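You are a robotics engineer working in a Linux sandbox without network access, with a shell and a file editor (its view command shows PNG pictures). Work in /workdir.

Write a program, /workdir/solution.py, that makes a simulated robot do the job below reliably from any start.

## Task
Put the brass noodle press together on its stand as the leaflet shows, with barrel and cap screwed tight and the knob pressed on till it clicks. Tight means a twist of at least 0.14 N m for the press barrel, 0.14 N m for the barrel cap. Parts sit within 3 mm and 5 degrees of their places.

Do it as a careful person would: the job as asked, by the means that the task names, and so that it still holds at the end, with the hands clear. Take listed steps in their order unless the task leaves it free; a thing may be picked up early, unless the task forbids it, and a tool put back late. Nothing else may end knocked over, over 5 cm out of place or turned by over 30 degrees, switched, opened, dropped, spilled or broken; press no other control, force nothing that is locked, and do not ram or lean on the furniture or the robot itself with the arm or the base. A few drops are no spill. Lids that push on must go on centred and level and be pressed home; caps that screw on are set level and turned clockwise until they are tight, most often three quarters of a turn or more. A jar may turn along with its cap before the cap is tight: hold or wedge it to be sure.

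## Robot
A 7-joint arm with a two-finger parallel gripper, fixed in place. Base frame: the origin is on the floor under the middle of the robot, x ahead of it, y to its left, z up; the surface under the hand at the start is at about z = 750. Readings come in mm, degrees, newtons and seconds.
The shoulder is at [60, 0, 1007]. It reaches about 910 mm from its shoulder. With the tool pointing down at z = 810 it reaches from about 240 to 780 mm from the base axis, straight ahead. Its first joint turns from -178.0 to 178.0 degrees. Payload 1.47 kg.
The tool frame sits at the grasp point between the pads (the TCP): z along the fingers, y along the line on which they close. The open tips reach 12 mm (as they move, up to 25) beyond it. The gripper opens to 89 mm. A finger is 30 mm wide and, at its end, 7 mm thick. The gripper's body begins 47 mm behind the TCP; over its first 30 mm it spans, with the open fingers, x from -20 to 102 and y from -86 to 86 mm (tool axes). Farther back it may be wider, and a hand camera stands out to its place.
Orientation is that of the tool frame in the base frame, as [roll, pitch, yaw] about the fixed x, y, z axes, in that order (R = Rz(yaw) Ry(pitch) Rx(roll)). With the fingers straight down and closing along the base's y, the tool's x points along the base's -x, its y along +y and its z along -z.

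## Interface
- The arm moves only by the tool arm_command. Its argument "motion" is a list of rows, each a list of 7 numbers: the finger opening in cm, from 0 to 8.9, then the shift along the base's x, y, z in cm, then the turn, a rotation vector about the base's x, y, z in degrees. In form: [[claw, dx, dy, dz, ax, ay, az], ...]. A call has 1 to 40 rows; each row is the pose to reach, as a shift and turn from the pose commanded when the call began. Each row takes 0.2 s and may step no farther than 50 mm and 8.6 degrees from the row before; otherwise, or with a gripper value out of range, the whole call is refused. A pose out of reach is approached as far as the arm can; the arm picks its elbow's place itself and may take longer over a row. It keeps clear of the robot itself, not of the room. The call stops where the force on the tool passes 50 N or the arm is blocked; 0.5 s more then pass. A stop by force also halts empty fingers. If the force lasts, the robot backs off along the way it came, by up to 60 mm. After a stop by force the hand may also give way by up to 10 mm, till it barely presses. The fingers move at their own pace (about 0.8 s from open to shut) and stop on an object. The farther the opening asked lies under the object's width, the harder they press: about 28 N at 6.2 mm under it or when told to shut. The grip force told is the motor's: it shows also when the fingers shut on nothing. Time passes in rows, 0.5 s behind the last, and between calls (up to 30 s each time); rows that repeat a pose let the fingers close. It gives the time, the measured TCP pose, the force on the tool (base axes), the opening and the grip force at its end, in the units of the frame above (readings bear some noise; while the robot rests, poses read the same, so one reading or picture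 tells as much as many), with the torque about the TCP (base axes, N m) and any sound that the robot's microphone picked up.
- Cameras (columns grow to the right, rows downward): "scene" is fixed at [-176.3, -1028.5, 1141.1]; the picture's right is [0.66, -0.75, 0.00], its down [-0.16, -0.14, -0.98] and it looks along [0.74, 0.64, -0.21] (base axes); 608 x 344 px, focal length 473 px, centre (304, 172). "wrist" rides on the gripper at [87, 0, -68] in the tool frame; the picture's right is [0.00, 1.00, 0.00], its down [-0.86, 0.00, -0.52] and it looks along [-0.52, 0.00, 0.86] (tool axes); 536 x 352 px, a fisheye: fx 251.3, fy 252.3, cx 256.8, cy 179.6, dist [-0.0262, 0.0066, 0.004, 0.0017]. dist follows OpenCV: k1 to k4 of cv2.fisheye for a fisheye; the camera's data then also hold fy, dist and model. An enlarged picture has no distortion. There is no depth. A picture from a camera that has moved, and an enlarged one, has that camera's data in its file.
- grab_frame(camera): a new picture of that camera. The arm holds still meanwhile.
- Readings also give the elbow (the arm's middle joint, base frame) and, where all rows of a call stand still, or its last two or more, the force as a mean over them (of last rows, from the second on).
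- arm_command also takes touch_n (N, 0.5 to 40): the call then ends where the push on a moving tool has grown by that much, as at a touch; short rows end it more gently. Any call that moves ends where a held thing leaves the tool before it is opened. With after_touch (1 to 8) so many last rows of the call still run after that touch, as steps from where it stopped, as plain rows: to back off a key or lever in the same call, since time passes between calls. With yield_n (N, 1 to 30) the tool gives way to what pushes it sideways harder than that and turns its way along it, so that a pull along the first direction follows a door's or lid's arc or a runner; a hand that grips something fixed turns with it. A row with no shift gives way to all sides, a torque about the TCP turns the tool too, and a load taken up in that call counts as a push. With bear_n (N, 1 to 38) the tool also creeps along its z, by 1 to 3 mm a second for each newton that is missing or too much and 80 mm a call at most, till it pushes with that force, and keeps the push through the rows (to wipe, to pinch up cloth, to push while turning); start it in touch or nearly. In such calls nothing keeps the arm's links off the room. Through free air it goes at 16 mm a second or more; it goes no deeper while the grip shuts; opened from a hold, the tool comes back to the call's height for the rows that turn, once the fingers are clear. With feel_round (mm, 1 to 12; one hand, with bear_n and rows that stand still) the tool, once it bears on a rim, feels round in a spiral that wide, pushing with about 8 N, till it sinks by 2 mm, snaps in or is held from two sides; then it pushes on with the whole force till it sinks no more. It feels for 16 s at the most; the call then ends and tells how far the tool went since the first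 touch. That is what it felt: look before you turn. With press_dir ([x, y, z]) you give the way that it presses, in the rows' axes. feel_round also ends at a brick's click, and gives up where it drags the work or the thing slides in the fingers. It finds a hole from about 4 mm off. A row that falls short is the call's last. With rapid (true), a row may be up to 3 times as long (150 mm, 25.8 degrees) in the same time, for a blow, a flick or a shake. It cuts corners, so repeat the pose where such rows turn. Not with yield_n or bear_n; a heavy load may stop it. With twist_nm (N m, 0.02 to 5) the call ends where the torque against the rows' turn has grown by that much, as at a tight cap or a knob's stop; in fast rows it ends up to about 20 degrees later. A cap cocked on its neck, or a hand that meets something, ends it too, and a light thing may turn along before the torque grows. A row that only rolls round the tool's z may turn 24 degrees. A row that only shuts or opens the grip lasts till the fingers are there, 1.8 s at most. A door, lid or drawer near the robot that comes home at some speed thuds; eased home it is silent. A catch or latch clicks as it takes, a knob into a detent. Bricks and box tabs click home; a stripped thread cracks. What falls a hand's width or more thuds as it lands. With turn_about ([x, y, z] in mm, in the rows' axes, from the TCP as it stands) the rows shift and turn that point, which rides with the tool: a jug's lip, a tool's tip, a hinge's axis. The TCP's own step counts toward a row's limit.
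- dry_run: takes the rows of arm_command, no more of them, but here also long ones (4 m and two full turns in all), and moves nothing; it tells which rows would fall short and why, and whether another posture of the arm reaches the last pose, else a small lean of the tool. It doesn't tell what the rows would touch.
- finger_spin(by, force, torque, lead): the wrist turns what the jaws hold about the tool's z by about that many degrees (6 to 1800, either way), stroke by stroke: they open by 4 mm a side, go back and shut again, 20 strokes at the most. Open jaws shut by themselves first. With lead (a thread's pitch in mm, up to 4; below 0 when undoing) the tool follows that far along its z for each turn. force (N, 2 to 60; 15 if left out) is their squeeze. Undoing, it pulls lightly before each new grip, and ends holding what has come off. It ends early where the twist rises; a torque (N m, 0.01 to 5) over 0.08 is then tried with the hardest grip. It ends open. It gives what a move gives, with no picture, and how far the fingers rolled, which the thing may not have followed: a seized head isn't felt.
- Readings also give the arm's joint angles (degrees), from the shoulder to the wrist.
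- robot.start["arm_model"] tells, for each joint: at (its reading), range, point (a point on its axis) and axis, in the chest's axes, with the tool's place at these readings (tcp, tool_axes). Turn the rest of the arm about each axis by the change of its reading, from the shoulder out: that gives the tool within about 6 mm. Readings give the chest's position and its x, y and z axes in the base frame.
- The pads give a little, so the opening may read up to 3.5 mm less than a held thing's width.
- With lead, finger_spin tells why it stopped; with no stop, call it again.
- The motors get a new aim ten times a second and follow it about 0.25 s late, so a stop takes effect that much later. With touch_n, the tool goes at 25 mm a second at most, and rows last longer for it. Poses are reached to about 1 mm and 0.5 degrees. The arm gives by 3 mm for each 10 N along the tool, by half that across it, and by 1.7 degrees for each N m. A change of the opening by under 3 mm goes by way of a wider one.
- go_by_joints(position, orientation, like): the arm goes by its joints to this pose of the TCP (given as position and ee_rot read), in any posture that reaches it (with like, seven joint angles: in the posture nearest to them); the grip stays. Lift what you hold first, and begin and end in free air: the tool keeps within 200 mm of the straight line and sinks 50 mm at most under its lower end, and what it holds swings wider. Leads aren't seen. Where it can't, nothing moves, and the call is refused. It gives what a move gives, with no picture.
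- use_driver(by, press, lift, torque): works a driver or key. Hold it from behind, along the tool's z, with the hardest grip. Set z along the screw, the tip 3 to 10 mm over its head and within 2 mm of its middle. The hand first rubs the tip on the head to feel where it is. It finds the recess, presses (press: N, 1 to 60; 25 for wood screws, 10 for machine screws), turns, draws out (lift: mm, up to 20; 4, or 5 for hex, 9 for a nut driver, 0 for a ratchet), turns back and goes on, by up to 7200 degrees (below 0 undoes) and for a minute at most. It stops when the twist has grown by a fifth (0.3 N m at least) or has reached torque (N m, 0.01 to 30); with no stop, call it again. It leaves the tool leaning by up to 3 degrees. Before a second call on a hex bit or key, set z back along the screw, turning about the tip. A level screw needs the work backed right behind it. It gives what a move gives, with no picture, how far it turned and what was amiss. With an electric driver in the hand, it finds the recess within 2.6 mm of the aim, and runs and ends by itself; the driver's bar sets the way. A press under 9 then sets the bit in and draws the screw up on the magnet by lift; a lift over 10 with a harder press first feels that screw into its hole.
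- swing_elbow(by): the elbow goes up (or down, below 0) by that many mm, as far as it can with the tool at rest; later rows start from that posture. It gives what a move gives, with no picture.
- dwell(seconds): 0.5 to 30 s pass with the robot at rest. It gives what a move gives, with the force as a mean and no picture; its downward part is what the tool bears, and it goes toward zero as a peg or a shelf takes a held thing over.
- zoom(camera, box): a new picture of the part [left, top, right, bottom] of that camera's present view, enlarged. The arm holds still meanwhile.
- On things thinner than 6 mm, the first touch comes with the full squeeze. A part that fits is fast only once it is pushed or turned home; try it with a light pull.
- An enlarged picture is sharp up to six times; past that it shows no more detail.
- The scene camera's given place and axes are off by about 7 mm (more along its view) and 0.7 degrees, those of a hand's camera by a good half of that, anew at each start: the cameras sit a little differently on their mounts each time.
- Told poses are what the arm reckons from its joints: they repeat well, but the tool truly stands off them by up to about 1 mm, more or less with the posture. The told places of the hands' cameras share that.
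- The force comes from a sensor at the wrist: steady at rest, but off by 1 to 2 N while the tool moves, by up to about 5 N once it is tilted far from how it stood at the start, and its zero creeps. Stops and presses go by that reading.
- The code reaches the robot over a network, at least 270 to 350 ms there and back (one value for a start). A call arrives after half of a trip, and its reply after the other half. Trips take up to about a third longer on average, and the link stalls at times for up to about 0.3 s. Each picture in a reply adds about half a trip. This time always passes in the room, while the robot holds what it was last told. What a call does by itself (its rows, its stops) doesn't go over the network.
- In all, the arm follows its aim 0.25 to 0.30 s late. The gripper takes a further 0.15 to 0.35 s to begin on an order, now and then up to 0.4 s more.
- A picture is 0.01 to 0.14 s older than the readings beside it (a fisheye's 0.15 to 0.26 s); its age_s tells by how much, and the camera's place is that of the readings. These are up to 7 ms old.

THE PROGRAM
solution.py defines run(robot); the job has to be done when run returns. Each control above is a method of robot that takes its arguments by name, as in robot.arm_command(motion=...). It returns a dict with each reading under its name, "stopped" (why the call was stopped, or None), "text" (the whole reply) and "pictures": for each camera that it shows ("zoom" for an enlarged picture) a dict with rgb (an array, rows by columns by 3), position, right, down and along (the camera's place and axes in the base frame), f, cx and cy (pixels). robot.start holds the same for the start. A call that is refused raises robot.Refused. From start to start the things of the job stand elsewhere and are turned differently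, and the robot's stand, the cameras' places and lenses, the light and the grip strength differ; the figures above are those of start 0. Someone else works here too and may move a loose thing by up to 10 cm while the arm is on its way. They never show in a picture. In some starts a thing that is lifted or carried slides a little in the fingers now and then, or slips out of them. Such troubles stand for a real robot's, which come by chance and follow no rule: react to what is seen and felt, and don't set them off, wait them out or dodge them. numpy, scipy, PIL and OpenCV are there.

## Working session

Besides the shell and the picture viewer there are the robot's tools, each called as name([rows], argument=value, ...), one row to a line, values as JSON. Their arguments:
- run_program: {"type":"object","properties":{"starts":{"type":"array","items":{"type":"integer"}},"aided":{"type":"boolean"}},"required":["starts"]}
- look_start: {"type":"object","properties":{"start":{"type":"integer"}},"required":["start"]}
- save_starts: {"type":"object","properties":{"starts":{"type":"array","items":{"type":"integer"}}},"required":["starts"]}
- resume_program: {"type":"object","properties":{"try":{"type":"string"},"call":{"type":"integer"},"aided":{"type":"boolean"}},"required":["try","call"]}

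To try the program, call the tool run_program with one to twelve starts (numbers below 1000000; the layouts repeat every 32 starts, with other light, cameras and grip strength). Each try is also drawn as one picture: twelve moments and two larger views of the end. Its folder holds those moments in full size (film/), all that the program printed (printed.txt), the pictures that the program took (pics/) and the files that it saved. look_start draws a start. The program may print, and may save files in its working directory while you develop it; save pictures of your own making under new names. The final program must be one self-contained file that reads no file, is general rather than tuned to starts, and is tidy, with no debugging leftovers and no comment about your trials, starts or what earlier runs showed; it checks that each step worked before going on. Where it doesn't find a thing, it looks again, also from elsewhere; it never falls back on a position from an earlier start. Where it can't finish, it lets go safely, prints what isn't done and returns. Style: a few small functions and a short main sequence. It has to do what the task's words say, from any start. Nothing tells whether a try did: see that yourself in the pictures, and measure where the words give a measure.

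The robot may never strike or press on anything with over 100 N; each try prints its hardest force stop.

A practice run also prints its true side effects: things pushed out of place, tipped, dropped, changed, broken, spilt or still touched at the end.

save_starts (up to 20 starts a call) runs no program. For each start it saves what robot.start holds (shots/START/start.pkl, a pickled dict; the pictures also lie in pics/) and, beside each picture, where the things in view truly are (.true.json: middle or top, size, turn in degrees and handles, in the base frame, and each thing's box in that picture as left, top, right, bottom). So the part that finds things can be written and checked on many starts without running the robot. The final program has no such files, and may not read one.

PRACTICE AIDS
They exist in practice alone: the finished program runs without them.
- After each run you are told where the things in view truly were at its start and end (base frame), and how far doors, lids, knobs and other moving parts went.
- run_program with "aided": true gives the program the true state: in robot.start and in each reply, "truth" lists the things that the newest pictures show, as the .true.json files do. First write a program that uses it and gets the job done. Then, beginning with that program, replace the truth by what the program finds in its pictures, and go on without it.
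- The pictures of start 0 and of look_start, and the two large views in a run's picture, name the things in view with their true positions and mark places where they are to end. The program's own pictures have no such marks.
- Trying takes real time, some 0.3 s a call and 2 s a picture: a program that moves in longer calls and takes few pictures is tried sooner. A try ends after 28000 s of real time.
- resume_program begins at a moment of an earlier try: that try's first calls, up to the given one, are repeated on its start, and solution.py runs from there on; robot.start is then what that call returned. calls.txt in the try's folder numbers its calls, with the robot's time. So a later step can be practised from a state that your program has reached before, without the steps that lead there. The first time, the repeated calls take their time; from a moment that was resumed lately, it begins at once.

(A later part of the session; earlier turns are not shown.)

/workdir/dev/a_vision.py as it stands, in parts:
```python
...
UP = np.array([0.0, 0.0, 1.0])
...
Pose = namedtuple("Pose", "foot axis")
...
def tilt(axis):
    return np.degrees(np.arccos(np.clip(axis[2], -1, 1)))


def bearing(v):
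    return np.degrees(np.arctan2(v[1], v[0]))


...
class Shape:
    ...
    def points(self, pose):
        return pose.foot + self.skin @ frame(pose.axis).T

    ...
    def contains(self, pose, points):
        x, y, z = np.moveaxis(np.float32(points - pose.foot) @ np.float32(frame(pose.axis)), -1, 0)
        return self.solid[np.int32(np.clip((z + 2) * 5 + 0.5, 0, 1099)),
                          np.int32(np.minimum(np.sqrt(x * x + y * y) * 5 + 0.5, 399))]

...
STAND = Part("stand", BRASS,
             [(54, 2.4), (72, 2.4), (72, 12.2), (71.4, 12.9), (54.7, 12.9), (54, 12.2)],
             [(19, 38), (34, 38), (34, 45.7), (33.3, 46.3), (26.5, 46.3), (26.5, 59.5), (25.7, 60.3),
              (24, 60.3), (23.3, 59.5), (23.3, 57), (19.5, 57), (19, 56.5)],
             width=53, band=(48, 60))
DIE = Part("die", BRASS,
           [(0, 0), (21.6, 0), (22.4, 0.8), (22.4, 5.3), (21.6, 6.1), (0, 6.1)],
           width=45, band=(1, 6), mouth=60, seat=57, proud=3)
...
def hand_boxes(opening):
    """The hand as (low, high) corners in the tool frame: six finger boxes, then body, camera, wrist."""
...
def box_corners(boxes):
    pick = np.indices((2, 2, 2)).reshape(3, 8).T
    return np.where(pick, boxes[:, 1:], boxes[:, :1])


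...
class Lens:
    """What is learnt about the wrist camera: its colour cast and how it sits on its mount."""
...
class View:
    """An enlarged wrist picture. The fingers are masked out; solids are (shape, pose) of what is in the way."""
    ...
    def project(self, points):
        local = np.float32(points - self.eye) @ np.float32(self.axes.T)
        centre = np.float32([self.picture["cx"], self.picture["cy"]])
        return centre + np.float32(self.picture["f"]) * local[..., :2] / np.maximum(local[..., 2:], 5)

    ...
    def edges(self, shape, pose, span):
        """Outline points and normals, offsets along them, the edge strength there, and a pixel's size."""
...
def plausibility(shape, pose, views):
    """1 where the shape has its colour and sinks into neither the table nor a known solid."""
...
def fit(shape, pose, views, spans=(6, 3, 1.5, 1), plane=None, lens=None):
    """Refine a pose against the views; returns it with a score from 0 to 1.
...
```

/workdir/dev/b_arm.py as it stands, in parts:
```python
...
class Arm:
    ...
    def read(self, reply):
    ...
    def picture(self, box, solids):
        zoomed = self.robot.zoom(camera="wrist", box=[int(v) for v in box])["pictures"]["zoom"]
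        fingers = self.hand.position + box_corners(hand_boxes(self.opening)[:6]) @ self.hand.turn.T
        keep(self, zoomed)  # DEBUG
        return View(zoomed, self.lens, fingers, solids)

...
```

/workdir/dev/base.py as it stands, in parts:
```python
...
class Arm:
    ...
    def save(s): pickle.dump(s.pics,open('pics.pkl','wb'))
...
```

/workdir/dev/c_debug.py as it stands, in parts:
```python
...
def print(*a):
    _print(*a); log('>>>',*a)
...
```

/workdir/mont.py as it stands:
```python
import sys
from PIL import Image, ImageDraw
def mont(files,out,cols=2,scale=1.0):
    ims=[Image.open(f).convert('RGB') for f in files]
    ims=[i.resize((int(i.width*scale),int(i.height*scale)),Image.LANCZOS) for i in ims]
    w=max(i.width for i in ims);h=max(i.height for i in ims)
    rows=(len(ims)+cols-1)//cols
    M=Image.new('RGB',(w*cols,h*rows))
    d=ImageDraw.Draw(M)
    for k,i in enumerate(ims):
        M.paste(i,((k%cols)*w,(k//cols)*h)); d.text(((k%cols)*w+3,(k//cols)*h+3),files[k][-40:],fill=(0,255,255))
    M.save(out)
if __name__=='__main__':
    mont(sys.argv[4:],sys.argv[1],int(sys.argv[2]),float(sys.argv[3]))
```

```bash
cd /workdir && cat dev/b_arm.py
```

```text
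# ---------------------------------------------------------------- moving

def azimuth(point):
    return bearing(point - SHOULDER)


def distance_out(point):
    return np.linalg.norm((point - SHOULDER)[..., :2], axis=-1)


def relative_yaw(hand):
    """Where the camera stands out: 0 is away from the robot, and the wrist's stop is near 180."""
    return (bearing(hand.turn[:, 1]) + 90 - azimuth(hand.position) + 180) % 360 - 180


def slack(hand):
    """How much farther the arm could stretch."""
    wrist = (hand.position - SHOULDER) @ hand.turn - [0, 0, 247]
    return 642 - np.hypot(wrist[2], np.hypot(*wrist[:2]) - 76)


def within_reach(hand, farthest=np.inf):
    """The pose, drawn toward the robot as far as is needed."""
    inward = -2 * unit((hand.position - SHOULDER) * [1, 1, 0])
    while distance_out(hand.position) > (400 if slack(hand) < 0 else farthest):
        hand = shifted(hand, inward)
    return hand


def shifted(hand, shift):
    return Hand(hand.position + shift, hand.turn)


def in_world(hand, pose):
    return Pose(hand.position + hand.turn @ pose.foot, hand.turn @ pose.axis)


def in_hand(hand, pose):
    return Pose((pose.foot - hand.position) @ hand.turn, pose.axis @ hand.turn)


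def slant(hold):
    """The tool's pitch when the part that it holds is upright."""
    return np.degrees(np.arctan2(-hold.axis[0], -hold.axis[2]))


def holding_at(hold, foot, yaw, part_tilt=0):
    """The hand's pose that puts the held part's foot at this point, with this tilt."""
    turn = euler(180, slant(hold) - np.sign(slant(hold)) * part_tilt, yaw)
    return Hand(foot - turn @ hold.foot, turn)


def difference(start, end):
    """Shift and rotation vector from one pose of the hand to another."""
    return end.position - start.position, Rotation.from_matrix(end.turn @ start.turn.T).as_rotvec(degrees=True)


class Arm:
    """The robot's controls in absolute poses; part is what it holds, and hold that part's pose in the hand."""

    def __init__(self, robot):
        self.robot = robot
        self.lens = Lens(robot.start["pictures"]["wrist"]["rgb"])
        self.claw = OPEN
        self.part = self.hold = None
        self.read(robot.start)

    def read(self, reply):
        self.reply = reply
        self.hand = Hand(np.array(reply["position"]), euler(*reply["ee_rot"]))
        self.opening = reply["opening"]
        trace(self)  # DEBUG
        if self.part and (self.opening < self.part.width - 6 or "left the" in (reply["stopped"] or "")):
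            name, self.part = self.part.name, None
            raise Setback(f"the {name} slipped out of the fingers")
        return reply

    def command(self, moves, **options):
        rows = [[self.claw / 10, *map(float, shift / 10), *map(float, turn)] for shift, turn in moves]
        return self.read(self.robot.arm_command(motion=rows, **options))

    def stay(self, rows=2, **options):
        return self.command([np.zeros((2, 3))] * rows, **options)

    def grip(self, opening):
        self.part, self.claw = None, float(min(opening, OPEN))
        self.stay()

    def move(self, *waypoints, step=30, **options):
        """Go straight through the waypoints; False if something stopped the arm."""
        path = [self.hand]
        for end in waypoints:
            start = path[-1]
            shift, turn = difference(start, end)
            count = 1 + int(max(np.linalg.norm(shift) / step, np.linalg.norm(turn) / 8))
            path += [Hand(start.position + t * shift, Rotation.from_rotvec(t * turn, True).as_matrix() @ start.turn)
                     for t in np.linspace(0, 1, count + 1)[1:]]
        for i in range(0, len(path) - 1, 20):
            if self.command([difference(path[i], hand) for hand in path[i + 1:i + 21]], **options)["stopped"]:
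                return False
        return True

    def touch(self, hand, force=4):
        """Go slowly toward a pose until something is touched; returns the distance left."""
        self.move(hand, step=4, touch_n=force)
        return np.linalg.norm(hand.position - self.hand.position)

    def hang(self, turn):
        """How far the hand and its load hang below the TCP."""
        points = np.vstack(box_corners(hand_boxes(self.opening)))
        if self.part:
            points = np.vstack([points, self.part.points(self.hold)])
        return -(points @ turn[2]).min()

    def travel(self, goal, floor):
        """Go up, across with everything above the floor height, and down; the wrist avoids its stop."""
        def lifted(position, turn):
            return within_reach(Hand(np.r_[position[:2], max(position[2], floor + self.hang(turn))], turn))

        first, last = relative_yaw(self.hand), relative_yaw(goal)
        if abs(first) > 120 and first * self.reply["joint angles"][6] > 0:
            first -= 360 * np.sign(first)
        path = [within_reach(shifted(self.hand, (lifted(*self.hand).position - self.hand.position) * UP / 3)),
                lifted(*self.hand)]
        for t in np.linspace(0, 1, 4):
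            position = (1 - t) * self.hand.position + t * goal.position
            path.append(lifted(position, euler(180, 0, azimuth(position) + (1 - t) * first + t * last)))
        if not self.move(*path, lifted(*goal), within_reach(goal)):
            raise Setback("the arm was stopped on its way")

    def picture(self, box, solids):
        zoomed = self.robot.zoom(camera="wrist", box=[int(v) for v in box])["pictures"]["zoom"]
        fingers = self.hand.position + box_corners(hand_boxes(self.opening)[:6]) @ self.hand.turn.T
        keep(self, zoomed)  # DEBUG
        return View(zoomed, self.lens, fingers, solids)

    def look(self, point, radius, solids=()):
        """An enlarged picture of what lies within the radius of a point."""
        start = self.robot.start
        fisheye = start["pictures"]["wrist"]
        mount = np.array([fisheye[k] for k in ("right", "down", "along")]) @ euler(*start["ee_rot"])
        ray = mount @ ((point - self.hand.position) @ self.hand.turn - CAMERA)
        centre = [fisheye["cx"], fisheye["cy"]] + fisheye["f"] * np.radians(tilt(unit(ray))) * unit(ray[:2])
        half = np.clip(fisheye["f"] * radius / np.linalg.norm(ray), 35, 130)
        centre = np.clip(centre, half, np.array(fisheye["rgb"].shape[1::-1]) - half)
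        return self.picture([*(centre - half), *(centre + half)], solids)


# ---------------------------------------------------------------- finding things

class Bench:
    """What is known of the table: the parts' poses, the board, other things, and the press so far."""

    def __init__(self):
        self.poses = {}
        self.mounted = []
        self.press = STAND
        self.board = self.clutter = np.zeros((0, 3))
        self.scan_radii = cycle((490, 550, 430))

    def add(self, part):
        self.mounted.append(part)
        self.poses.pop(part)
        self.press = Shape(*self.press.sections, *(section + [0, part.seat] for section in part.sections))

    def place(self, part):
        return Pose(self.poses[STAND].foot + part.seat * UP, UP)

    def solids(self):
        return [(self.press, self.poses[STAND])]

    def obstacles(self, but):
        loose = [part.points(pose) for part, pose in self.poses.items() if part is not but]
        return np.vstack([np.zeros((1, 3))] + loose + [part.points(self.place(part)) for part in self.mounted])

    def floor(self, but=None):
        """A height that clears the parts and the crockery."""
        return max(self.obstacles(but)[:, 2].max(), TABLE + 95) + 14


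def look_around(arm, bench, point, radius, solids, sides=(-120, 0, 120), offsets=(70,)):
    """Pictures of a point from several sides, the hand standing back from it by the offsets in turn."""
    views = []
    for i, side in enumerate(sides[::-1] if relative_yaw(arm.hand) > 0 else sides):
        turn = euler(180, 0, azimuth(point) + side)
        position = np.r_[point[:2], max(TABLE + 215, point[2] + 110)] + offsets[i % len(offsets)] * turn[:, 0]
        arm.travel(within_reach(Hand(position, turn), 620), bench.floor())
        views.append(arm.look(point, radius, solids))
    return views


def scan(arm, bench, radius):
    """Wide pictures of the whole work area."""
    views = []
    arm.grip(OPEN)
    for angle in (15, -12, -38):
        for side in (125, 0, -125) if relative_yaw(arm.hand) > 0 else (-125, 0, 125):
            position = SHOULDER * [1, 1, 0] + revolve(np.array([radius, TABLE + 350]), np.radians(angle))
            arm.travel(Hand(position, euler(180, 0, angle + side)), bench.floor())
            views.append(arm.picture([127, 0, 387, 260], ()))
    return views


def find_stand(arm, bench, views):
    """Find the stand in wide views, then look closely and calibrate the camera on it."""
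    starts = [Pose(np.r_[pose.foot[:2], TABLE], UP) for pose in guesses(STAND, carve(views), [UP], 3)]
    for pose in starts:
        close = look_around(arm, bench, pose.foot + 30 * UP, 90, (), (-140, -70, 0, 70, 140), (-5, 70))
        lens = arm.lens
        before = lens.shift, lens.turn
        found = fit(bench.press, pose, views + close, (16, 12, 8, 5, 3, 2, 1, 1), UP, lens)
        log("stand", found, lens.shift.round(2), np.degrees(lens.turn).round(2))  # DEBUG
        if found.score > SURE:
            bench.poses[STAND] = found.pose
            return close
        lens.shift, lens.turn = before
    raise Setback("the stand was not found")


def survey(arm, bench):
    """Look over the table, each time from other places, and note where everything is."""
    views = scan(arm, bench, next(bench.scan_radii))
    views += find_stand(arm, bench, views)
    for view in views:
        view.solids = bench.solids()
    volume = carve(views)
    for part in PARTS[len(bench.mounted):]:
        found = search(part, volume, views)
        log("survey", part.name, found)  # DEBUG
        bench.poses[part] = found.pose if found.score > SURE / 2 else bench.place(part)
    layer = int((BOARD - GRID_ORIGIN[2]) / VOXEL)
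    patches, _ = ndimage.label(volume[WOOD, :, :, layer:layer + 1] > 0.7)
    largest = 1 + np.bincount(patches.ravel(), minlength=2)[1:].argmax()
    bench.board = GRID_ORIGIN + VOXEL * (np.argwhere(patches == largest) + [0, 0, layer])
    marks = GRID_ORIGIN + VOXEL * np.argwhere(volume[EDGE] > 0.9)
    bench.clutter = marks[(marks[:, 2] > BOARD + 8) & (cKDTree(bench.obstacles(None)).query(marks)[0] > 20)]


def locate(arm, bench, part):
    """Measure a part's pose from close by; if it is not where it was, survey the table again."""
    for attempt in range(2):
        if attempt:
            survey(arm, bench)
        arm.grip(OPEN)
        pose = bench.poses[part]
        middle = pose.foot + part.height / 2 * pose.axis
        views = look_around(arm, bench, middle, np.hypot(part.radius, part.height / 2) + 20, bench.solids(),
                            offsets=(70 - 0.5 * (middle[2] - TABLE),))
        found = refine(part, pose, views)
        log("locate", part.name, found, views=views, shape=part)  # DEBUG
        if found.score > SURE:
            bench.poses[part] = found.pose
            return found.pose
    raise Setback(f"the {part.name} was not found")


def measure_hold(arm):
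    """See how the part really sits between the pads; it may have slid or swung there."""
    part, hand = arm.part, arm.hand
    pose = in_world(hand, arm.hold)
    view = arm.look(pose.foot + part.height / 2 * pose.axis, np.hypot(part.radius, part.height / 3) + 12)
    pad = np.array([0, 0, fingertip(arm.opening) - 8])
    swung = [Pose(pad + turn @ (arm.hold.foot - pad) + drop * UP, turn @ arm.hold.axis)
             for turn in (euler(0, angle, 0) for angle in (-10, 0, 10)) for drop in (0, 6, 12)]
    near = fit(part, pose, [view], plane=hand.turn[:, 1])
    far = best_fit(part, [in_world(hand, hold) for hold in swung], [view], hand.turn[:, 1])
    found = far if far.score > near.score + 0.04 else near
    log("hold", part.name, Fit(found.score, in_hand(hand, found.pose)), "was", arm.hold.foot.round(1), round(near.score, 2), views=[view], shape=part, pose=found.pose)  # DEBUG
    if found.score < SURE / 1.5:
        raise Setback(f"the {part.name} is not clearly seen in the hand")
    arm.hold = in_hand(hand, found.pose)


# ---------------------------------------------------------------- choosing grips and places

def gaps(hand, boxes, points):
    """The distance from each point to the nearest of the hand's boxes."""
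    local = ((points - hand.position) @ hand.turn)[:, None]
    return np.linalg.norm(np.maximum(np.maximum(boxes[:, 0] - local, local - boxes[:, 1]), 0), axis=2).min(1)


def crowding(hand, boxes, obstacles, clutter, room):
    """A cost for coming within this room of parts, or near other things, which may be taller than they look."""
    gap = gaps(hand, boxes, obstacles).min()
    near = clutter[np.linalg.norm(clutter - hand.position, axis=1) < 250]
    brushed = [(gaps(hand, boxes, near + rise * UP) < 10).sum() for rise in (0, 80)]
    return 400 * (gap < 3) + 60 * max(1 - gap / room, 0) ** 2 + np.sqrt(brushed) @ [3, 1]


def lowest(hand, boxes):
    return hand.position[2] + (box_corners(boxes) @ hand.turn[2]).min()


def resting_hand(part, hold, spot, yaw, part_tilt):
    """The hand's pose that rests the held part on a spot."""
    hand = holding_at(hold, spot, yaw, part_tilt)
    points = part.points(in_world(hand, hold))
    return shifted(hand, spot - np.r_[points[:, :2].mean(0), points[:, 2].min()])


def best_rest(part, hold):
    """The most upright way to set the part down from this hold with the hand clear of the board."""
    boxes = hand_boxes(part.width)
    for angle in (0, *part.lying):
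        hand = resting_hand(part, hold, np.zeros(3), 0, angle)
        if lowest(hand, boxes[:6]) > 1 and lowest(hand, boxes[6:]) > 8 and hand.turn[2, 2] < -0.08:
            return angle
    return 180


def grips(part, pose):
    """Poses of the hand that close across the part: along its axis if it stands, else from above."""
    low, high = part.band
    if tilt(pose.axis) < 35:
        base, yaws, pitches = frame(pose.axis), range(0, 360, 15), (0, -15, -30)
        heights = [(low + high) / 2]
    else:
        flipped = tilt(pose.axis) > 160
        base = frame(-pose.axis) if flipped else np.eye(3)
        yaws = range(0, 360, 20) if flipped else bearing(pose.axis) + np.array([0, 180])
        pitches, heights = range(-10, 36, 5), part.waists
    for yaw, pitch, height in product(yaws, pitches, heights):
        point, turn = pose.foot + height * pose.axis, base @ euler(180, pitch, yaw)
        room = height - low if tilt(pose.axis) < 35 else point[2] - part.points(pose)[:, 2].min() - 2
        depth = min((room - 15 * abs(np.sin(np.radians(pitch)))) / np.cos(np.radians(pitch)), 20)
        for bite in {depth, min(depth, 10) if tilt(pose.axis) >= 35 else depth} if depth > 1 else ():
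            yield Hand(point - (fingertip(part.width) - bite) * turn[:, 2], turn), bite


def plan_grip(bench, part, pose):
    """The grip that has room and is most use: best along the axis, else one to stand the part up with."""
    boxes, obstacles = hand_boxes(part.width + PLAY), bench.obstacles(part)

    def cost(option):
        hand, bite = option
        hold = in_hand(hand, pose)
        back = shifted(hand, -standoff(part, hand, pose) * hand.turn[:, 2])
        return (crowding(hand, boxes, obstacles, bench.clutter, 25)
                + 500 * (min(slack(hand), slack(back)) < 0)
                + 500 * (lowest(hand, boxes[6:]) < BOARD + 6)
                + 300 * (gaps(hand, boxes[:6], bench.board).min(initial=9) < 0.5)
                + 100 * (abs(slant(hold)) > 5) + 0.5 * abs(slant(hold)) + 1.5 * best_rest(part, hold)
                + 6 * max(8 - bite, 0) + max(abs(relative_yaw(hand)) - 140, 0))

    best = min(grips(part, pose), key=cost)
    log("grip", part.name, "cost", round(cost(best)), "bite", round(best[1], 1), "yaw", round(relative_yaw(best[0])), "slant", round(slant(in_hand(best[0], pose))), "rest", best_rest(part, in_hand(best[0], pose)))  # DEBUG
    return best[0]


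def standoff(part, hand, pose):
    """How far back along the tool the fingertips are clear of the part."""
    local = part.points(in_hand(hand, pose))
    return fingertip(part.width) - local[abs(local[:, 0]) < 20, 2].min() + 8


def plan_rest(arm, bench):
    """Where on the board to set the held part down, the hand coming from the side if it must lean."""
    part, obstacles = arm.part, bench.obstacles(arm.part)[::3]
    held = part.points(arm.hold)
    boxes = np.concatenate([hand_boxes(part.width + PLAY), [[held.min(0) - 25, held.max(0) + 25]]])
    cover = cKDTree(bench.board).query_ball_point(bench.board, 45, return_length=True)
    spots = bench.board[cover >= 0.99 * cover.max(initial=0)][::23]
    if not len(spots):
        raise Setback("no free place was found on the board")
    angle = best_rest(part, arm.hold)
    options = [resting_hand(part, arm.hold, spot, azimuth(spot) + side, angle)
               for spot in spots for side in (-115, -90, 90, 115)]
    return min(options, key=lambda hand: crowding(hand, boxes, obstacles, bench.clutter, 70)
               + 0.05 * abs(distance_out(hand.position) - 500) + 5 * max(20 - slack(hand), 0))


def plan_stand_place(bench):
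    """The nearest clear place on the table from which the whole press is in reach."""
    foot = bench.poses[STAND].foot
    spots = foot + np.array(list(product(range(-120, 121, 5), range(-120, 121, 5), [0])))
    things = np.vstack([bench.board, bench.obstacles(STAND)[1:]])[:, :2]
    known_table = ConvexHull(np.vstack([things, STAND.points(bench.poses[STAND])[:, :2]])).equations
    inside = -(spots[:, :2] @ known_table[:, :2].T + known_table[:, 2]).max(1)
    gap = cKDTree(things).query(spots[:, :2])[0] - STAND.radius
    cost = (np.linalg.norm(spots - foot, axis=1) + 8 * np.maximum(distance_out(spots) - PRESS_REACH + 5, 0)
            + 50 * np.maximum(45 - inside, 0) + 50 * np.maximum(6 - gap, 0) + np.maximum(30 - gap, 0))
    return spots[cost.argmin()]


def working_yaw(bench, part):
    """The tool's yaw at the press: the camera to one side, where it has most room."""
    foot = bench.place(part).foot
    position = foot + (part.band[0] + fingertip(part.width)) * UP
    boxes = hand_boxes(part.width + PLAY)
    others = bench.obstacles(part)
    others = others[np.linalg.norm((others - foot)[:, :2], axis=1) > 40]
    return max((azimuth(foot) + side for side in (60, 90, -60, -90, 130, -130)),
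               key=lambda yaw: min(gaps(Hand(position, euler(180, 0, yaw)), boxes, others).min(), 20))


# ---------------------------------------------------------------- handling

def pick(arm, bench, part):
    """Close on a part, after a last look that it is still there."""
    pose = bench.poses[part]
    hand = plan_grip(bench, part, pose)
    back = standoff(part, hand, pose)
    arm.claw = min(part.width + PLAY, OPEN)
    arm.travel(shifted(hand, -(back + 12) * hand.turn[:, 2]), bench.floor())
    view = arm.look(pose.foot + part.height / 2 * pose.axis, np.hypot(part.radius, part.height / 2) + 10, bench.solids())
    seen = fit(part, pose, [view], (3, 2, 1), plane=view.axes[2] if tilt(pose.axis) > 35 else pose.axis)
    log("last look", part.name, seen, views=[view], shape=part)  # DEBUG
    if seen.score < SURE / 1.5 or np.linalg.norm(seen.pose.foot - pose.foot) > 3:
        raise Setback(f"the {part.name} is not where it was")
    arm.move(shifted(hand, -back * hand.turn[:, 2]))
    if arm.touch(hand) > 2.5:
        arm.move(shifted(hand, -back * hand.turn[:, 2]))
        raise Setback(f"the fingers met something on their way to the {part.name}")
    arm.grip(0)
    if abs(arm.opening - part.width) > 4:
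        raise Setback(f"the fingers did not close on the {part.name}")
    hold = in_hand(arm.hand, pose)
    arm.part, arm.hold = part, Pose(hold.foot * [1, 0, 1], unit(hold.axis * [1, 0, 1]))


def release(arm, bench):
    """Let go of the held part and draw the fingers back from it."""
    part, pose = arm.part, in_world(arm.hand, arm.hold)
    bench.poses[part] = pose
    arm.grip(part.width + PLAY)
    arm.move(within_reach(shifted(arm.hand, -standoff(part, arm.hand, pose) * arm.hand.turn[:, 2])), step=10)


def set_down(arm, bench):
    """Rest the held part on the board, as upright as the grip allows."""
    hand = plan_rest(arm, bench)
    arm.travel(shifted(hand, 25 * UP), bench.floor(arm.part))
    left = arm.touch(shifted(hand, -12 * UP))
    log("set down", hand.position.round(), round(left, 1))  # DEBUG
    release(arm, bench)


def bring_stand_near(arm, bench):
    """Lift the stand toward the robot if the top of the press would be out of reach."""
    foot = bench.poses[STAND].foot
    if distance_out(foot) <= PRESS_REACH:
        return
    shift = plan_stand_place(bench) - foot
    pick(arm, bench, STAND)
    start = arm.hand
    arm.move(shifted(start, 8 * UP), shifted(start, shift + 8 * UP), step=8)
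    arm.touch(shifted(start, shift - 4 * UP), force=12)
    release(arm, bench)
    survey(arm, bench)


def aim_at_press(arm, bench, yaw):
    """With the part in hand, measure once more where the press stands; returns the point to aim at."""
    part, stand = arm.part, bench.poses[STAND]
    hand = holding_at(arm.hold, stand.foot * [1, 1, 0] + bench.floor(part) * UP, yaw)
    arm.travel(shifted(hand, -45 * hand.turn[:, 0]), bench.floor(part))
    view = arm.look(stand.foot + bench.press.height / 3 * UP, 90, [(part, in_world(arm.hand, arm.hold))])
    found = fit(bench.press, stand, [view], plane=UP)
    log("press", found, views=[view], shape=bench.press)  # DEBUG
    if found.score < SURE:
        raise Setback("the stand is not where it was")
    bench.poses[STAND] = found.pose
    return found.pose.foot


def insert(arm, bench):
    """Lower the held part into its place on the press and let go."""
    part = arm.part
    yaw = working_yaw(bench, part)
    for _ in range(3):
        foot = aim_at_press(arm, bench, yaw)
        measure_hold(arm)
        arm.move(within_reach(holding_at(arm.hold, np.r_[foot[:2], in_world(arm.hand, arm.hold).foot[2]], yaw)),
                 holding_at(arm.hold, foot + (part.mouth + 8) * UP, yaw), step=15)
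        bench.poses[part] = bench.place(part)
        goal = holding_at(arm.hold, foot + (part.seat - 3) * UP, yaw)
        for _ in range(3):
            proud = arm.touch(goal) - 3
            log("insert", part.name, "proud", round(proud, 1))  # DEBUG
            if proud < part.proud + 2:
                return release(arm, bench)
            arm.stay(5, bear_n=4, feel_round=3, press_dir=[0, 0, -1])
            goal = Hand(np.r_[arm.hand.position[:2], goal.position[2]], goal.turn)
        arm.move(holding_at(arm.hold, foot + (part.mouth + 10) * UP, yaw), step=8)
    raise Setback(f"the {part.name} would not go in")


def straddle(arm, bench, part, opening, height):
    """Bring the tool down the press's axis until the fingertips are at this height on the part."""
    foot = np.r_[bench.poses[STAND].foot[:2], bench.poses[part].foot[2]]
    hand = Hand(foot + (height + fingertip(min(opening, part.width))) * UP, euler(180, 0, working_yaw(bench, part)))
    arm.claw = opening
    arm.travel(shifted(hand, (part.height - height + 10) * UP), bench.floor())
    if arm.touch(hand) > 3:
        raise Setback(f"the fingers met something above the {part.name}")


def screw(arm, bench, part):
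    """Turn the part clockwise until the wrist feels it tight."""
    straddle(arm, bench, part, part.width + PLAY, part.band[0])
    for _ in range(3):
        reply = arm.read(arm.robot.finger_spin(by=540, lead=THREAD_PITCH, torque=TWIST, force=25))
        arm.claw = arm.opening
        if "torque asked for" in reply["text"]:
            return
    raise Setback(f"the {part.name} did not get tight")


def click(arm, bench, part):
    """Press the knob home, then lift it a little: the plunger's weight must hang on it."""
    straddle(arm, bench, part, 0, part.height + 3)
    arm.stay(15, bear_n=20)
    arm.move(shifted(arm.hand, 20 * UP))
    straddle(arm, bench, part, part.width + PLAY, part.band[0])
    unloaded = arm.stay(5)["mean force"][2]
    arm.grip(0)
    start = arm.hand
    arm.move(shifted(start, 5 * UP), step=2)
    weight = unloaded - arm.stay(5)["mean force"][2]
    log("pull", round(weight, 2))  # DEBUG
    arm.touch(shifted(start, -2 * UP), force=5)
    arm.grip(part.width + PLAY)
    if weight < 1.8:
        raise Setback("the knob did not click on")


FASTENING = {BARREL: screw, CAP: screw, KNOB: click}


def height_in_place(bench, part, pose):
    """How far the part stands above its seat; infinite if it is off the press's axis."""
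    offset = pose.foot + part.band[1] * (pose.axis - UP) - bench.place(part).foot
    log("offset", part.name, offset.round(1), round(tilt(pose.axis), 1))  # DEBUG
    return offset[2] if np.hypot(*offset[:2]) < 2.5 and tilt(pose.axis) < 5 else np.inf


def install(arm, bench, part):
    """Look at the part and do whatever it needs next, until it is seen home and fast."""
    fast = part not in FASTENING
    for _ in range(8):
        height = height_in_place(bench, part, locate(arm, bench, part))
        if fast and height < 1.5:
            return bench.add(part)
        if not fast and height < part.proud + 2:
            FASTENING[part](arm, bench, part)
            bench.poses[part], fast = bench.place(part), True
            continue
        if fast and part in FASTENING:
            raise Setback(f"the {part.name} is fast but not seen home")
        pick(arm, bench, part)
        if abs(slant(arm.hold)) < 8:
            insert(arm, bench)
        else:
            set_down(arm, bench)
    raise Setback(f"the {part.name} does not come to sit in its place")


def let_go(arm, bench):
    """Put down whatever is held and raise the open hand."""
    if arm.part:
        set_down(arm, bench)
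    arm.grip(arm.opening + PLAY)
    rise = max(bench.floor() + arm.hang(arm.hand.turn) - arm.hand.position[2], 0)
    arm.move(within_reach(shifted(arm.hand, rise * UP)), step=15)


def persist(step, arm, bench, *args, tries=5):
    """Do a step, beginning it anew after a setback."""
    for left in reversed(range(tries)):
        try:
            return step(arm, bench, *args)
        except Setback as setback:
            print(f"Setback: {setback}.")
            let_go(arm, bench)
            if not left:
                raise


def run(robot):
    arm, bench = Arm(robot), Bench()
    try:
        persist(survey, arm, bench)
        persist(bring_stand_near, arm, bench)
        for part in PARTS:
            persist(install, arm, bench, part)
        print("The press is put together.")
    except (Setback, robot.Refused) as reason:
        print(f"Not fitted: {', '.join(part.name for part in PARTS[len(bench.mounted):])} ({reason}).")
```

```bash
cd /workdir && cat dev/c_debug.py; ls runs runs/008_start0 runs/008_start0/pics; cat runs/008_start0/log.txt
```

```text
import pickle as _pk, time as _t
from PIL import Image as _Im
_P, _TILES, _ARM = [], [], []
_NAME={'stand':'press stand','die':'noodle die','barrel':'press barrel','plunger':'plunger','cap':'barrel cap','knob':'wooden knob'}
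_LOG=open('log.txt','w'); _TR=open('trace.txt','w'); _print=print
def print(*a):
    _print(*a); log('>>>',*a)
def trace(arm):
    if not _ARM: _ARM.append(arm)
    l=arm.reply; extra=[x for x in l['text'].split('chest axes')[-1].split('\n')[1:] if not x.startswith('mean force')]
    _print(l['time_s'],l['position'],l['ee_rot'],'F',l['ft_force'],'M',l['moment'],'o',l['opening'],l['gripper_force'],'J',[round(j) for j in l['joint angles']],extra,file=_TR,flush=True)
    extra=[x[:170] for x in extra if 'as much as was asked' not in x and not x.startswith('strokes')]
    if extra: log('   !',*extra)
def keep(arm,q):
    _P.append(dict({k:v for k,v in q.items() if k!='rgb'},p=arm.hand.position,R=arm.hand.turn,opening=arm.opening,shift=arm.lens.shift,turn=arm.lens.turn,cast=arm.lens.cast,t=arm.reply['time_s'])); q['n']=len(_P)-1
def log(*a,views=None,shape=None,pose=None):
    out=[]
    for x in a:
        if isinstance(x,Fit):
            if x.pose is None: out.append('none'); continue
            out.append(f'{x.score:.2f} {x.pose.foot.round(1)} tilt {tilt(x.pose.axis):.1f} to {bearing(x.pose.axis):.0f}'); pose=pose or x.pose
        else: out.append(str(x))
    t=_ARM[0].reply['time_s'] if _ARM else 0
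    if views:
        out.append('#'+str(views[0].picture['n']))
        for v in views: _P[v.picture['n']].update(tag=a[0],part=getattr(shape,'name','press'),pose=tuple(pose))
        v=views[0]; im=v.picture['rgb'].copy()
        for p in v.project(v.edges(shape,pose,1)[0]): cv2.circle(im,tuple(int(round(float(c))) for c in p),1,(0,255,255),-1)
        cv2.putText(im,f'{t:.0f} {a[0]} #{v.picture["n"]}',(5,28),0,.9,(0,255,0),2); _TILES.append(cv2.resize(im,(300,300),interpolation=cv2.INTER_AREA))
    _print(f'{t:.0f}',*out,file=_LOG,flush=True)
_run=run
def run(robot):
    try: _run(robot)
    finally:
        _pk.dump(_P,open('meta.pkl','wb')); T=_TILES+[np.zeros((300,300,3),np.uint8)]*(-len(_TILES)%6)
        if T: _Im.fromarray(np.vstack([np.hstack(T[i:i+6]) for i in range(0,len(T),6)])).save('fits.jpg',quality=88)
runs:
001_start0
003_start0
004_start0
005_start0
006_start1
006_start10
006_start11
006_start12
006_start13
006_start2
006_start4
006_start8
007_start1
007_start10
007_start11
007_start12
007_start2
007_start4
008_start0

runs/008_start0:
calls.txt
film
film.png
fits.jpg
log.txt
meta.pkl
pics
printed.txt
solution.py
trace.txt

runs/008_start0/pics:
000_scene.json
000_scene.png
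000_wrist.json
000_wrist.png
003_zoom.json
003_zoom.png
007_zoom.json
007_zoom.png
011_zoom.json
011_zoom.png
014_zoom.json
014_zoom.png
018_zoom.json
018_zoom.png
022_zoom.json
022_zoom.png
025_zoom.json
025_zoom.png
029_zoom.json
029_zoom.png
033_zoom.json
033_zoom.png
036_zoom.json
036_zoom.png
038_zoom.json
038_zoom.png
041_zoom.json
041_zoom.png
043_zoom.json
043_zoom.png
046_zoom.json
046_zoom.png
050_zoom.json
050_zoom.png
054_zoom.json
054_zoom.png
058_zoom.json
058_zoom.png
061_zoom.json
061_zoom.png
068_zoom.json
068_zoom.png
069_zoom.json
069_zoom.png
078_zoom.json
078_zoom.png
080_zoom.json
080_zoom.png
084_zoom.json
084_zoom.png
086_zoom.json
086_zoom.png
096_zoom.json
096_zoom.png
098_zoom.json
098_zoom.png
102_zoom.json
102_zoom.png
106_zoom.json
106_zoom.png
113_zoom.json
113_zoom.png
115_zoom.json
115_zoom.png
118_zoom.json
118_zoom.png
121_zoom.json
121_zoom.png
128_zoom.json
128_zoom.png
131_zoom.json
131_zoom.png
133_zoom.json
133_zoom.png
135_zoom.json
135_zoom.png
145_zoom.json
145_zoom.png
148_zoom.json
148_zoom.png
151_zoom.json
151_zoom.png
154_zoom.json
154_zoom.png
75 stand 0.54 [ 574.6 -382.2  750. ] tilt 0.0 to -56 [-1.31  1.29 -0.95] [0.02 0.24 0.15]
75 survey die 0.52 [ 487.7 -194.8  768.3] tilt 3.9 to 17
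75 survey barrel 0.51 [ 455.1 -122.   759. ] tilt 0.3 to 144
75 survey plunger 0.54 [623.1 100.2 750.6] tilt 0.3 to 154
75 survey cap 0.59 [ 418.5 -304.8  750.2] tilt 2.2 to -151
75 survey knob 0.44 [537.9 -58.8 756.8] tilt 4.6 to -137
110 locate die 0.67 [ 487.1 -195.6  766.5] tilt 1.3 to -96 #14
110 offset die [-87.5 186.5 -40.5] 1.3
110 grip die cost 83 bite 2.5 yaw -95 slant 0 rest 0
115 last look die 0.70 [ 486.4 -195.8  766.5] tilt 1.3 to -96 #17
128 press 0.56 [ 574.7 -382.1  750. ] tilt 0.0 to -66 #18
128 hold die 0.77 [ 0.6  0.  26.2] tilt 178.7 to -180 was [-0.6  0.  24.8] 0.77 #19
134 insert die proud 0.6
155 locate die 0.42 [ 571.1 -379.2  812.4] tilt 15.1 to 144 #20
155 offset die [-4.8  3.8  5.2] 15.1
155 grip die cost 60 bite 2.5 yaw -114 slant 0 rest 0
160 last look die 0.37 [ 569.2 -380.4  812.1] tilt 15.1 to 144 #23
165 >>> Setback: the fingers did not close on the die.
186 locate die 0.32 [ 573.9 -382.4  810.9] tilt 33.3 to 137 #24
186 offset die [-3.2  2.   2.9] 33.3
186 grip die cost 75 bite 2.5 yaw -8 slant 0 rest 0
195 last look die 0.00 [ 574.3 -380.8  810.3] tilt 33.3 to 137 #27
195 >>> Setback: the die is not where it was.
218 locate die 0.33 [ 573.4 -382.8  811.5] tilt 33.7 to 138 #28
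218 offset die [-3.8  1.5  3.5] 33.7
218 grip die cost 345 bite 2.5 yaw -8 slant 0 rest 180
227 last look die 0.00 [ 572.7 -381.   810.4] tilt 33.7 to 138 #31
227 >>> Setback: the die is not where it was.
250 locate die 0.32 [ 573.5 -383.   811.6] tilt 33.4 to 140 #32
250 offset die [-3.7  1.2  3.6] 33.4
250 grip die cost 91 bite 2.5 yaw 146 slant 0 rest 0
256 last look die 0.21 [ 574.  -382.6  811.7] tilt 33.4 to 140 #35
261 >>> Setback: the fingers did not close on the die.
285 locate die 0.34 [ 577.  -383.7  809.5] tilt 37.3 to 144 #36
285 offset die [-0.6  0.5  1.3] 37.3
285 grip die cost 369 bite 6.3 yaw -179 slant -2 rest 180
290 last look die 0.41 [ 576.6 -383.3  809.2] tilt 37.3 to 144 #39
296 >>> Setback: the fingers met something on their way to the die.
300 >>> Not fitted: die, barrel, plunger, cap, knob (the fingers met something on their way to the die).
```

View /workdir/runs/008_start0/fits.jpg

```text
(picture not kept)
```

```bash
cd /workdir && python3 mont.py /tmp/m.png 3 1 runs/008_start0/pics/0{78,80,84}_zoom.png; cat runs/008_start0/trace.txt | sed -n 40,70p
```

```text
142.4 [575.6, -341.0, 965.0] [179.9, 0.1, 83.2] F [-0.1, 0.5, -0.7] M [-0.08, -0.02, 0.0] o 88.4 0.0 J [103, -56, -101, 73, -55, 91, -90] []
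147.8 [557.3, -369.5, 964.8] [-179.9, 0.3, -36.6] F [-0.9, -0.2, -0.4] M [0.03, -0.13, -0.01] o 88.4 0.2 J [105, -46, -117, 73, -40, 84, 21] []
153.2 [535.8, -394.5, 965.0] [179.8, -0.2, -150.0] F [-0.3, 0.1, 0.1] M [-0.02, -0.06, -0.01] o 88.4 0.0 J [111, -37, -136, 75, -26, 78, 124] []
154.7 [534.9, -396.8, 964.9] [179.8, -0.1, -156.6] F [-0.5, -0.5, 0.1] M [0.08, -0.08, -0.01] o 88.4 0.0 J [111, -37, -137, 75, -25, 78, 130] []
159.5 [560.9, -370.4, 860.4] [-165.8, 6.0, -149.4] F [-0.4, 0.1, 0.0] M [-0.03, -0.06, -0.01] o 60.4 0.1 J [106, -34, -138, 103, -36, 39, 136] []
161.1 [562.7, -374.1, 849.0] [-166.2, 5.9, -149.4] F [-0.5, 0.5, -0.2] M [-0.08, -0.1, -0.02] o 60.4 0.1 J [107, -36, -138, 102, -36, 39, 137] []
162.8 [566.2, -375.1, 835.7] [-166.2, 5.9, -149.2] F [-0.1, 0.4, -0.1] M [-0.06, -0.02, -0.01] o 60.4 0.1 J [108, -38, -140, 102, -38, 38, 137] []
164.9 [566.4, -373.9, 838.3] [-166.3, 6.0, -149.1] F [-3.0, 2.3, 4.2] M [0.0, 0.0, -0.03] o 0.0 20.9 J [108, -38, -139, 102, -38, 38, 137] []
167.0 [566.2, -373.8, 838.3] [-166.3, 6.0, -149.1] F [-0.8, 0.4, 0.1] M [-0.07, -0.13, -0.02] o 16.0 0.1 J [108, -38, -139, 102, -38, 38, 137] []
168.9 [566.5, -375.3, 909.7] [-166.2, 6.0, -149.1] F [-0.2, -0.2, 0.1] M [0.01, -0.04, 0.0] o 16.0 0.1 J [104, -32, -133, 99, -32, 46, 133] []
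171.1 [566.5, -375.2, 909.7] [-166.3, 6.0, -149.1] F [-0.3, 0.1, -0.3] M [-0.03, -0.05, -0.01] o 88.8 0.1 J [104, -32, -133, 99, -32, 46, 133] []
173.8 [536.0, -393.4, 965.1] [-179.7, 0.1, -156.4] F [-0.3, 0.0, -0.1] M [-0.01, -0.05, 0.0] o 88.8 0.1 J [109, -37, -134, 76, -26, 77, 132] []
179.2 [557.3, -369.1, 965.0] [179.9, -0.1, -36.8] F [-0.5, 0.1, -0.4] M [-0.02, -0.08, 0.0] o 88.8 0.0 J [104, -47, -115, 74, -42, 84, 22] []
184.7 [573.7, -343.1, 964.8] [179.9, 0.2, 76.9] F [-0.6, 0.1, 0.0] M [-0.02, -0.11, 0.01] o 88.8 0.1 J [103, -56, -101, 74, -55, 90, -84] []
186.2 [574.5, -341.6, 964.8] [179.9, 0.2, 83.5] F [-0.6, 0.3, -0.1] M [-0.04, -0.1, 0.0] o 88.8 0.1 J [103, -56, -100, 74, -55, 91, -90] []
192.7 [555.0, -361.9, 895.3] [179.9, -0.1, -37.7] F [-0.5, 0.0, -0.6] M [0.0, -0.08, 0.0] o 60.8 0.1 J [102, -49, -118, 84, -44, 74, 26] []
195.2 [553.8, -363.2, 851.9] [-178.8, -33.3, -45.6] F [-0.5, -0.2, -0.3] M [-0.04, -0.09, 0.01] o 60.8 0.1 J [94, -35, -129, 116, -80, 24, 68] []
197.4 [553.7, -363.2, 852.2] [-178.8, -33.2, -45.6] F [-0.4, -0.2, -0.2] M [-0.03, -0.08, 0.01] o 76.8 0.0 J [94, -35, -129, 116, -80, 24, 68] []
199.0 [553.6, -363.4, 905.5] [-178.8, -33.2, -45.6] F [-0.5, 0.1, -0.6] M [-0.08, -0.12, 0.0] o 76.8 0.0 J [87, -30, -120, 116, -69, 27, 59] []
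200.7 [554.0, -363.1, 905.6] [-178.8, -33.2, -45.5] F [-0.2, 0.2, -0.6] M [-0.09, -0.08, -0.02] o 88.8 0.1 J [87, -30, -120, 116, -69, 27, 59] []
205.6 [538.3, -390.9, 957.3] [-179.8, -0.1, -141.4] F [-0.4, 0.6, -0.9] M [-0.1, -0.05, -0.01] o 88.8 0.0 J [109, -38, -132, 77, -28, 77, 118] []
207.3 [536.0, -395.6, 965.0] [-179.9, 0.0, -156.6] F [-0.3, 0.2, -0.5] M [-0.04, -0.06, 0.0] o 88.8 0.1 J [111, -37, -136, 76, -25, 77, 131] []
212.7 [557.0, -368.9, 964.5] [-179.9, -0.4, -36.6] F [-0.3, 0.2, -0.5] M [-0.03, -0.05, -0.01] o 88.8 0.0 J [104, -46, -116, 75, -40, 83, 21] []
218.1 [574.9, -342.4, 964.9] [179.7, 0.1, 83.6] F [-0.4, 0.2, -0.5] M [-0.02, -0.07, -0.01] o 88.8 0.1 J [103, -57, -100, 73, -56, 91, -90] []
224.4 [554.2, -363.3, 895.1] [-179.9, 0.2, -37.5] F [-0.1, 0.1, -0.3] M [-0.02, -0.01, 0.0] o 60.4 0.0 J [102, -49, -117, 83, -44, 75, 25] []
226.9 [552.4, -364.4, 853.0] [-177.4, -33.5, -46.0] F [-0.4, 0.4, -0.3] M [-0.11, -0.08, -0.02] o 60.8 0.0 J [93, -35, -129, 116, -80, 22, 68] []
229.1 [553.0, -364.2, 853.3] [-177.4, -33.5, -46.0] F [-0.6, 0.3, -0.4] M [-0.11, -0.12, -0.01] o 76.4 0.1 J [93, -35, -129, 116, -80, 22, 68] []
230.8 [552.9, -364.3, 906.1] [-177.4, -33.5, -46.0] F [-0.3, 0.5, -0.6] M [-0.13, -0.1, -0.03] o 76.8 0.0 J [87, -30, -121, 117, -67, 25, 58] []
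232.5 [552.9, -364.5, 906.2] [-177.4, -33.5, -46.1] F [-0.5, 0.3, -0.4] M [-0.1, -0.1, -0.01] o 88.8 0.0 J [87, -30, -121, 117, -67, 25, 58] []
237.4 [537.9, -391.8, 957.5] [-179.8, 0.1, -141.6] F [-0.1, 0.0, -0.4] M [-0.01, -0.01, 0.0] o 88.4 0.0 J [109, -38, -133, 77, -27, 76, 117] []
239.0 [535.5, -395.4, 965.4] [-179.8, 0.1, -156.5] F [0.2, 0.1, -0.2] M [-0.02, 0.01, -0.01] o 88.8 0.1 J [111, -36, -137, 76, -24, 77, 130] []
```

View /tmp/m.png

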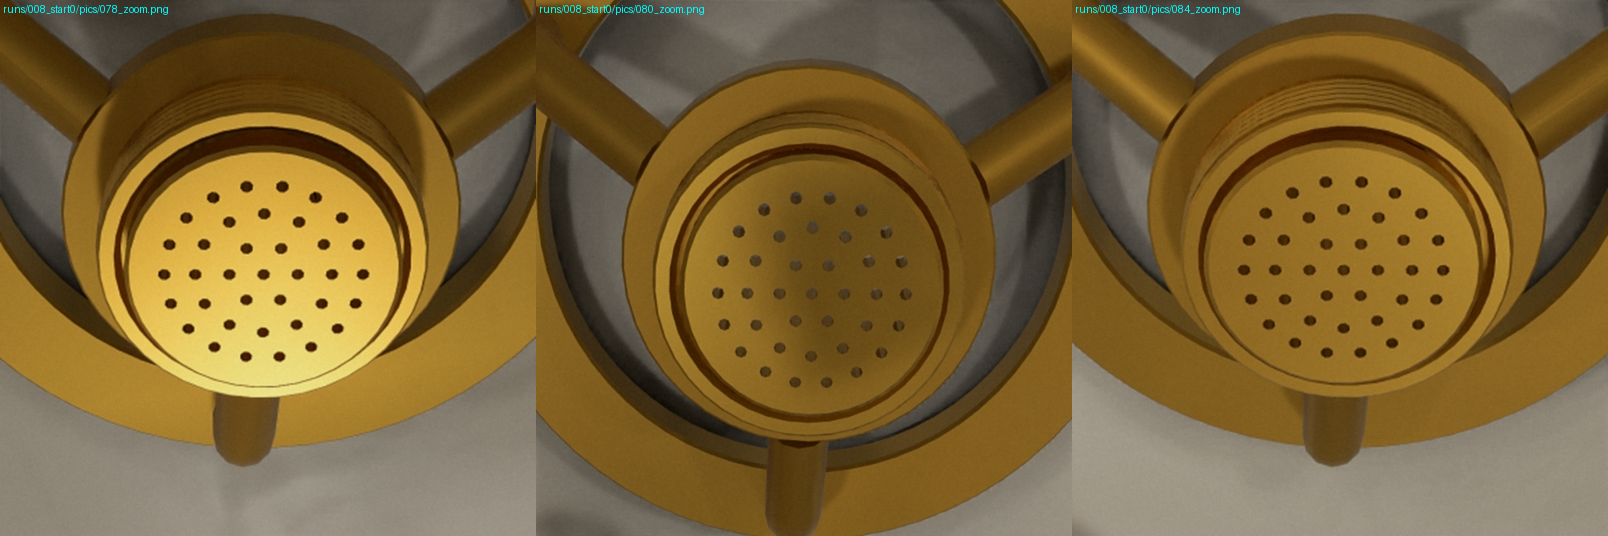

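```bash
cd /workdir && cat > dev/load.py <<'EOF'
import sys, glob, pickle, numpy as np, cv2
from PIL import Image
src=open('/workdir/dev/a_vision.py').read()+''.join(l for l in open('/workdir/dev/b_arm.py') if '# DEBUG' not in l)
exec(compile(src,'sol','exec'))
np.set_printoptions(suppress=True,precision=2,linewidth=160)
def load(run,ns,solids=()):
    P=pickle.load(open(f'/workdir/runs/{run}/meta.pkl','rb')); F=sorted(glob.glob(f'/workdir/runs/{run}/pics/*_zoom.png'))
    out=[]
    for n in ns:
        m=P[n]; m['rgb']=np.array(Image.open(F[n]).convert('RGB'))
        lens=Lens.__new__(Lens); lens.cast,lens.shift,lens.turn=m['cast'],m['shift'],m['turn']
        if out: lens=out[0].lens
        fingers=m['p']+box_corners(hand_boxes(m['opening'])[:6])@m['R'].T
        out.append(View(m,lens,fingers,solids))
    return out
def show(f): return 'none' if f.pose is None else f'{f.score:.2f} {f.pose.foot.round(1)} tilt {tilt(f.pose.axis):.1f} to {bearing(f.pose.axis):.0f}'
def overlay(views,shape,pose,path):
    ims=[]
    for v in views:
        im=v.picture['rgb'].copy()
        for p in v.project(v.edges(shape,pose,1)[0]): cv2.circle(im,tuple(int(round(float(c))) for c in p),1,(0,255,255),-1)
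        ims.append(im)
    Image.fromarray(np.hstack(ims)).save(path)
EOF
cat > /tmp/a.py <<'EOF'
exec(open('/workdir/dev/load.py').read())
st=Pose(np.array([574.7,-382.1,750]),UP)
for ns in ([20,21,22],[24,25,26]):
    V=load('008_start0',ns,[(STAND,st)])
    p=Pose(st.foot+57*UP,UP)
    print('plaus',plausibility(DIE,p,V), STAND.contains(st,DIE.points(p)).mean())
    for spans in [(1,),(2,1,1),(3,2,1),(6,3,1.5,1),(8,5,3)]:
        f=fit(DIE,p,V,spans); print(spans,show(f), STAND.contains(st,DIE.points(f.pose)).mean())
    print('stand',show(fit(STAND,st,V,(3,2,1),UP)))
    print('stand',show(fit(STAND,st,V,(3,2,1))))
overlay(V,DIE,p,'/tmp/o.png')
EOF
python3 /tmp/a.py
```

```text
plaus 1.0 0.0
(1,) 0.65 [ 574.6 -382.3  806.9] tilt 1.0 to 139 0.03333333333333333
(2, 1, 1) 0.68 [ 574.5 -382.4  806.8] tilt 0.9 to 131 0.043333333333333335
(3, 2, 1) 0.68 [ 574.5 -382.4  806.8] tilt 1.0 to 127 0.04111111111111111
(6, 3, 1.5, 1) 0.50 [ 573.5 -382.   809.7] tilt 5.1 to 33 0.0
(8, 5, 3) 0.50 [ 572.6 -379.4  813.1] tilt 6.2 to 91 0.0
stand 0.55 [ 574.5 -382.   750. ] tilt 0.0 to -152
stand 0.56 [ 574.5 -382.   750. ] tilt 0.2 to -149
plaus 1.0 0.0
(1,) 0.30 [ 574.6 -382.   807. ] tilt 0.7 to -69 0.02666666666666667
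(2, 1, 1) 0.31 [ 574.4 -381.9  806.9] tilt 2.3 to -53 0.04888888888888889
(3, 2, 1) 0.31 [ 574.6 -381.9  806.5] tilt 1.1 to -31 0.07222222222222222
(6, 3, 1.5, 1) 0.00 [ 573.9 -381.9  806. ] tilt 16.2 to 145 0.1711111111111111
(8, 5, 3) 0.00 [ 572.1 -382.1  808.8] tilt 18.2 to 126 0.14222222222222222
stand 0.25 [ 574.9 -382.4  750. ] tilt 0.0 to 111
stand 0.25 [ 575.4 -383.3  749.8] tilt 1.3 to 122
```

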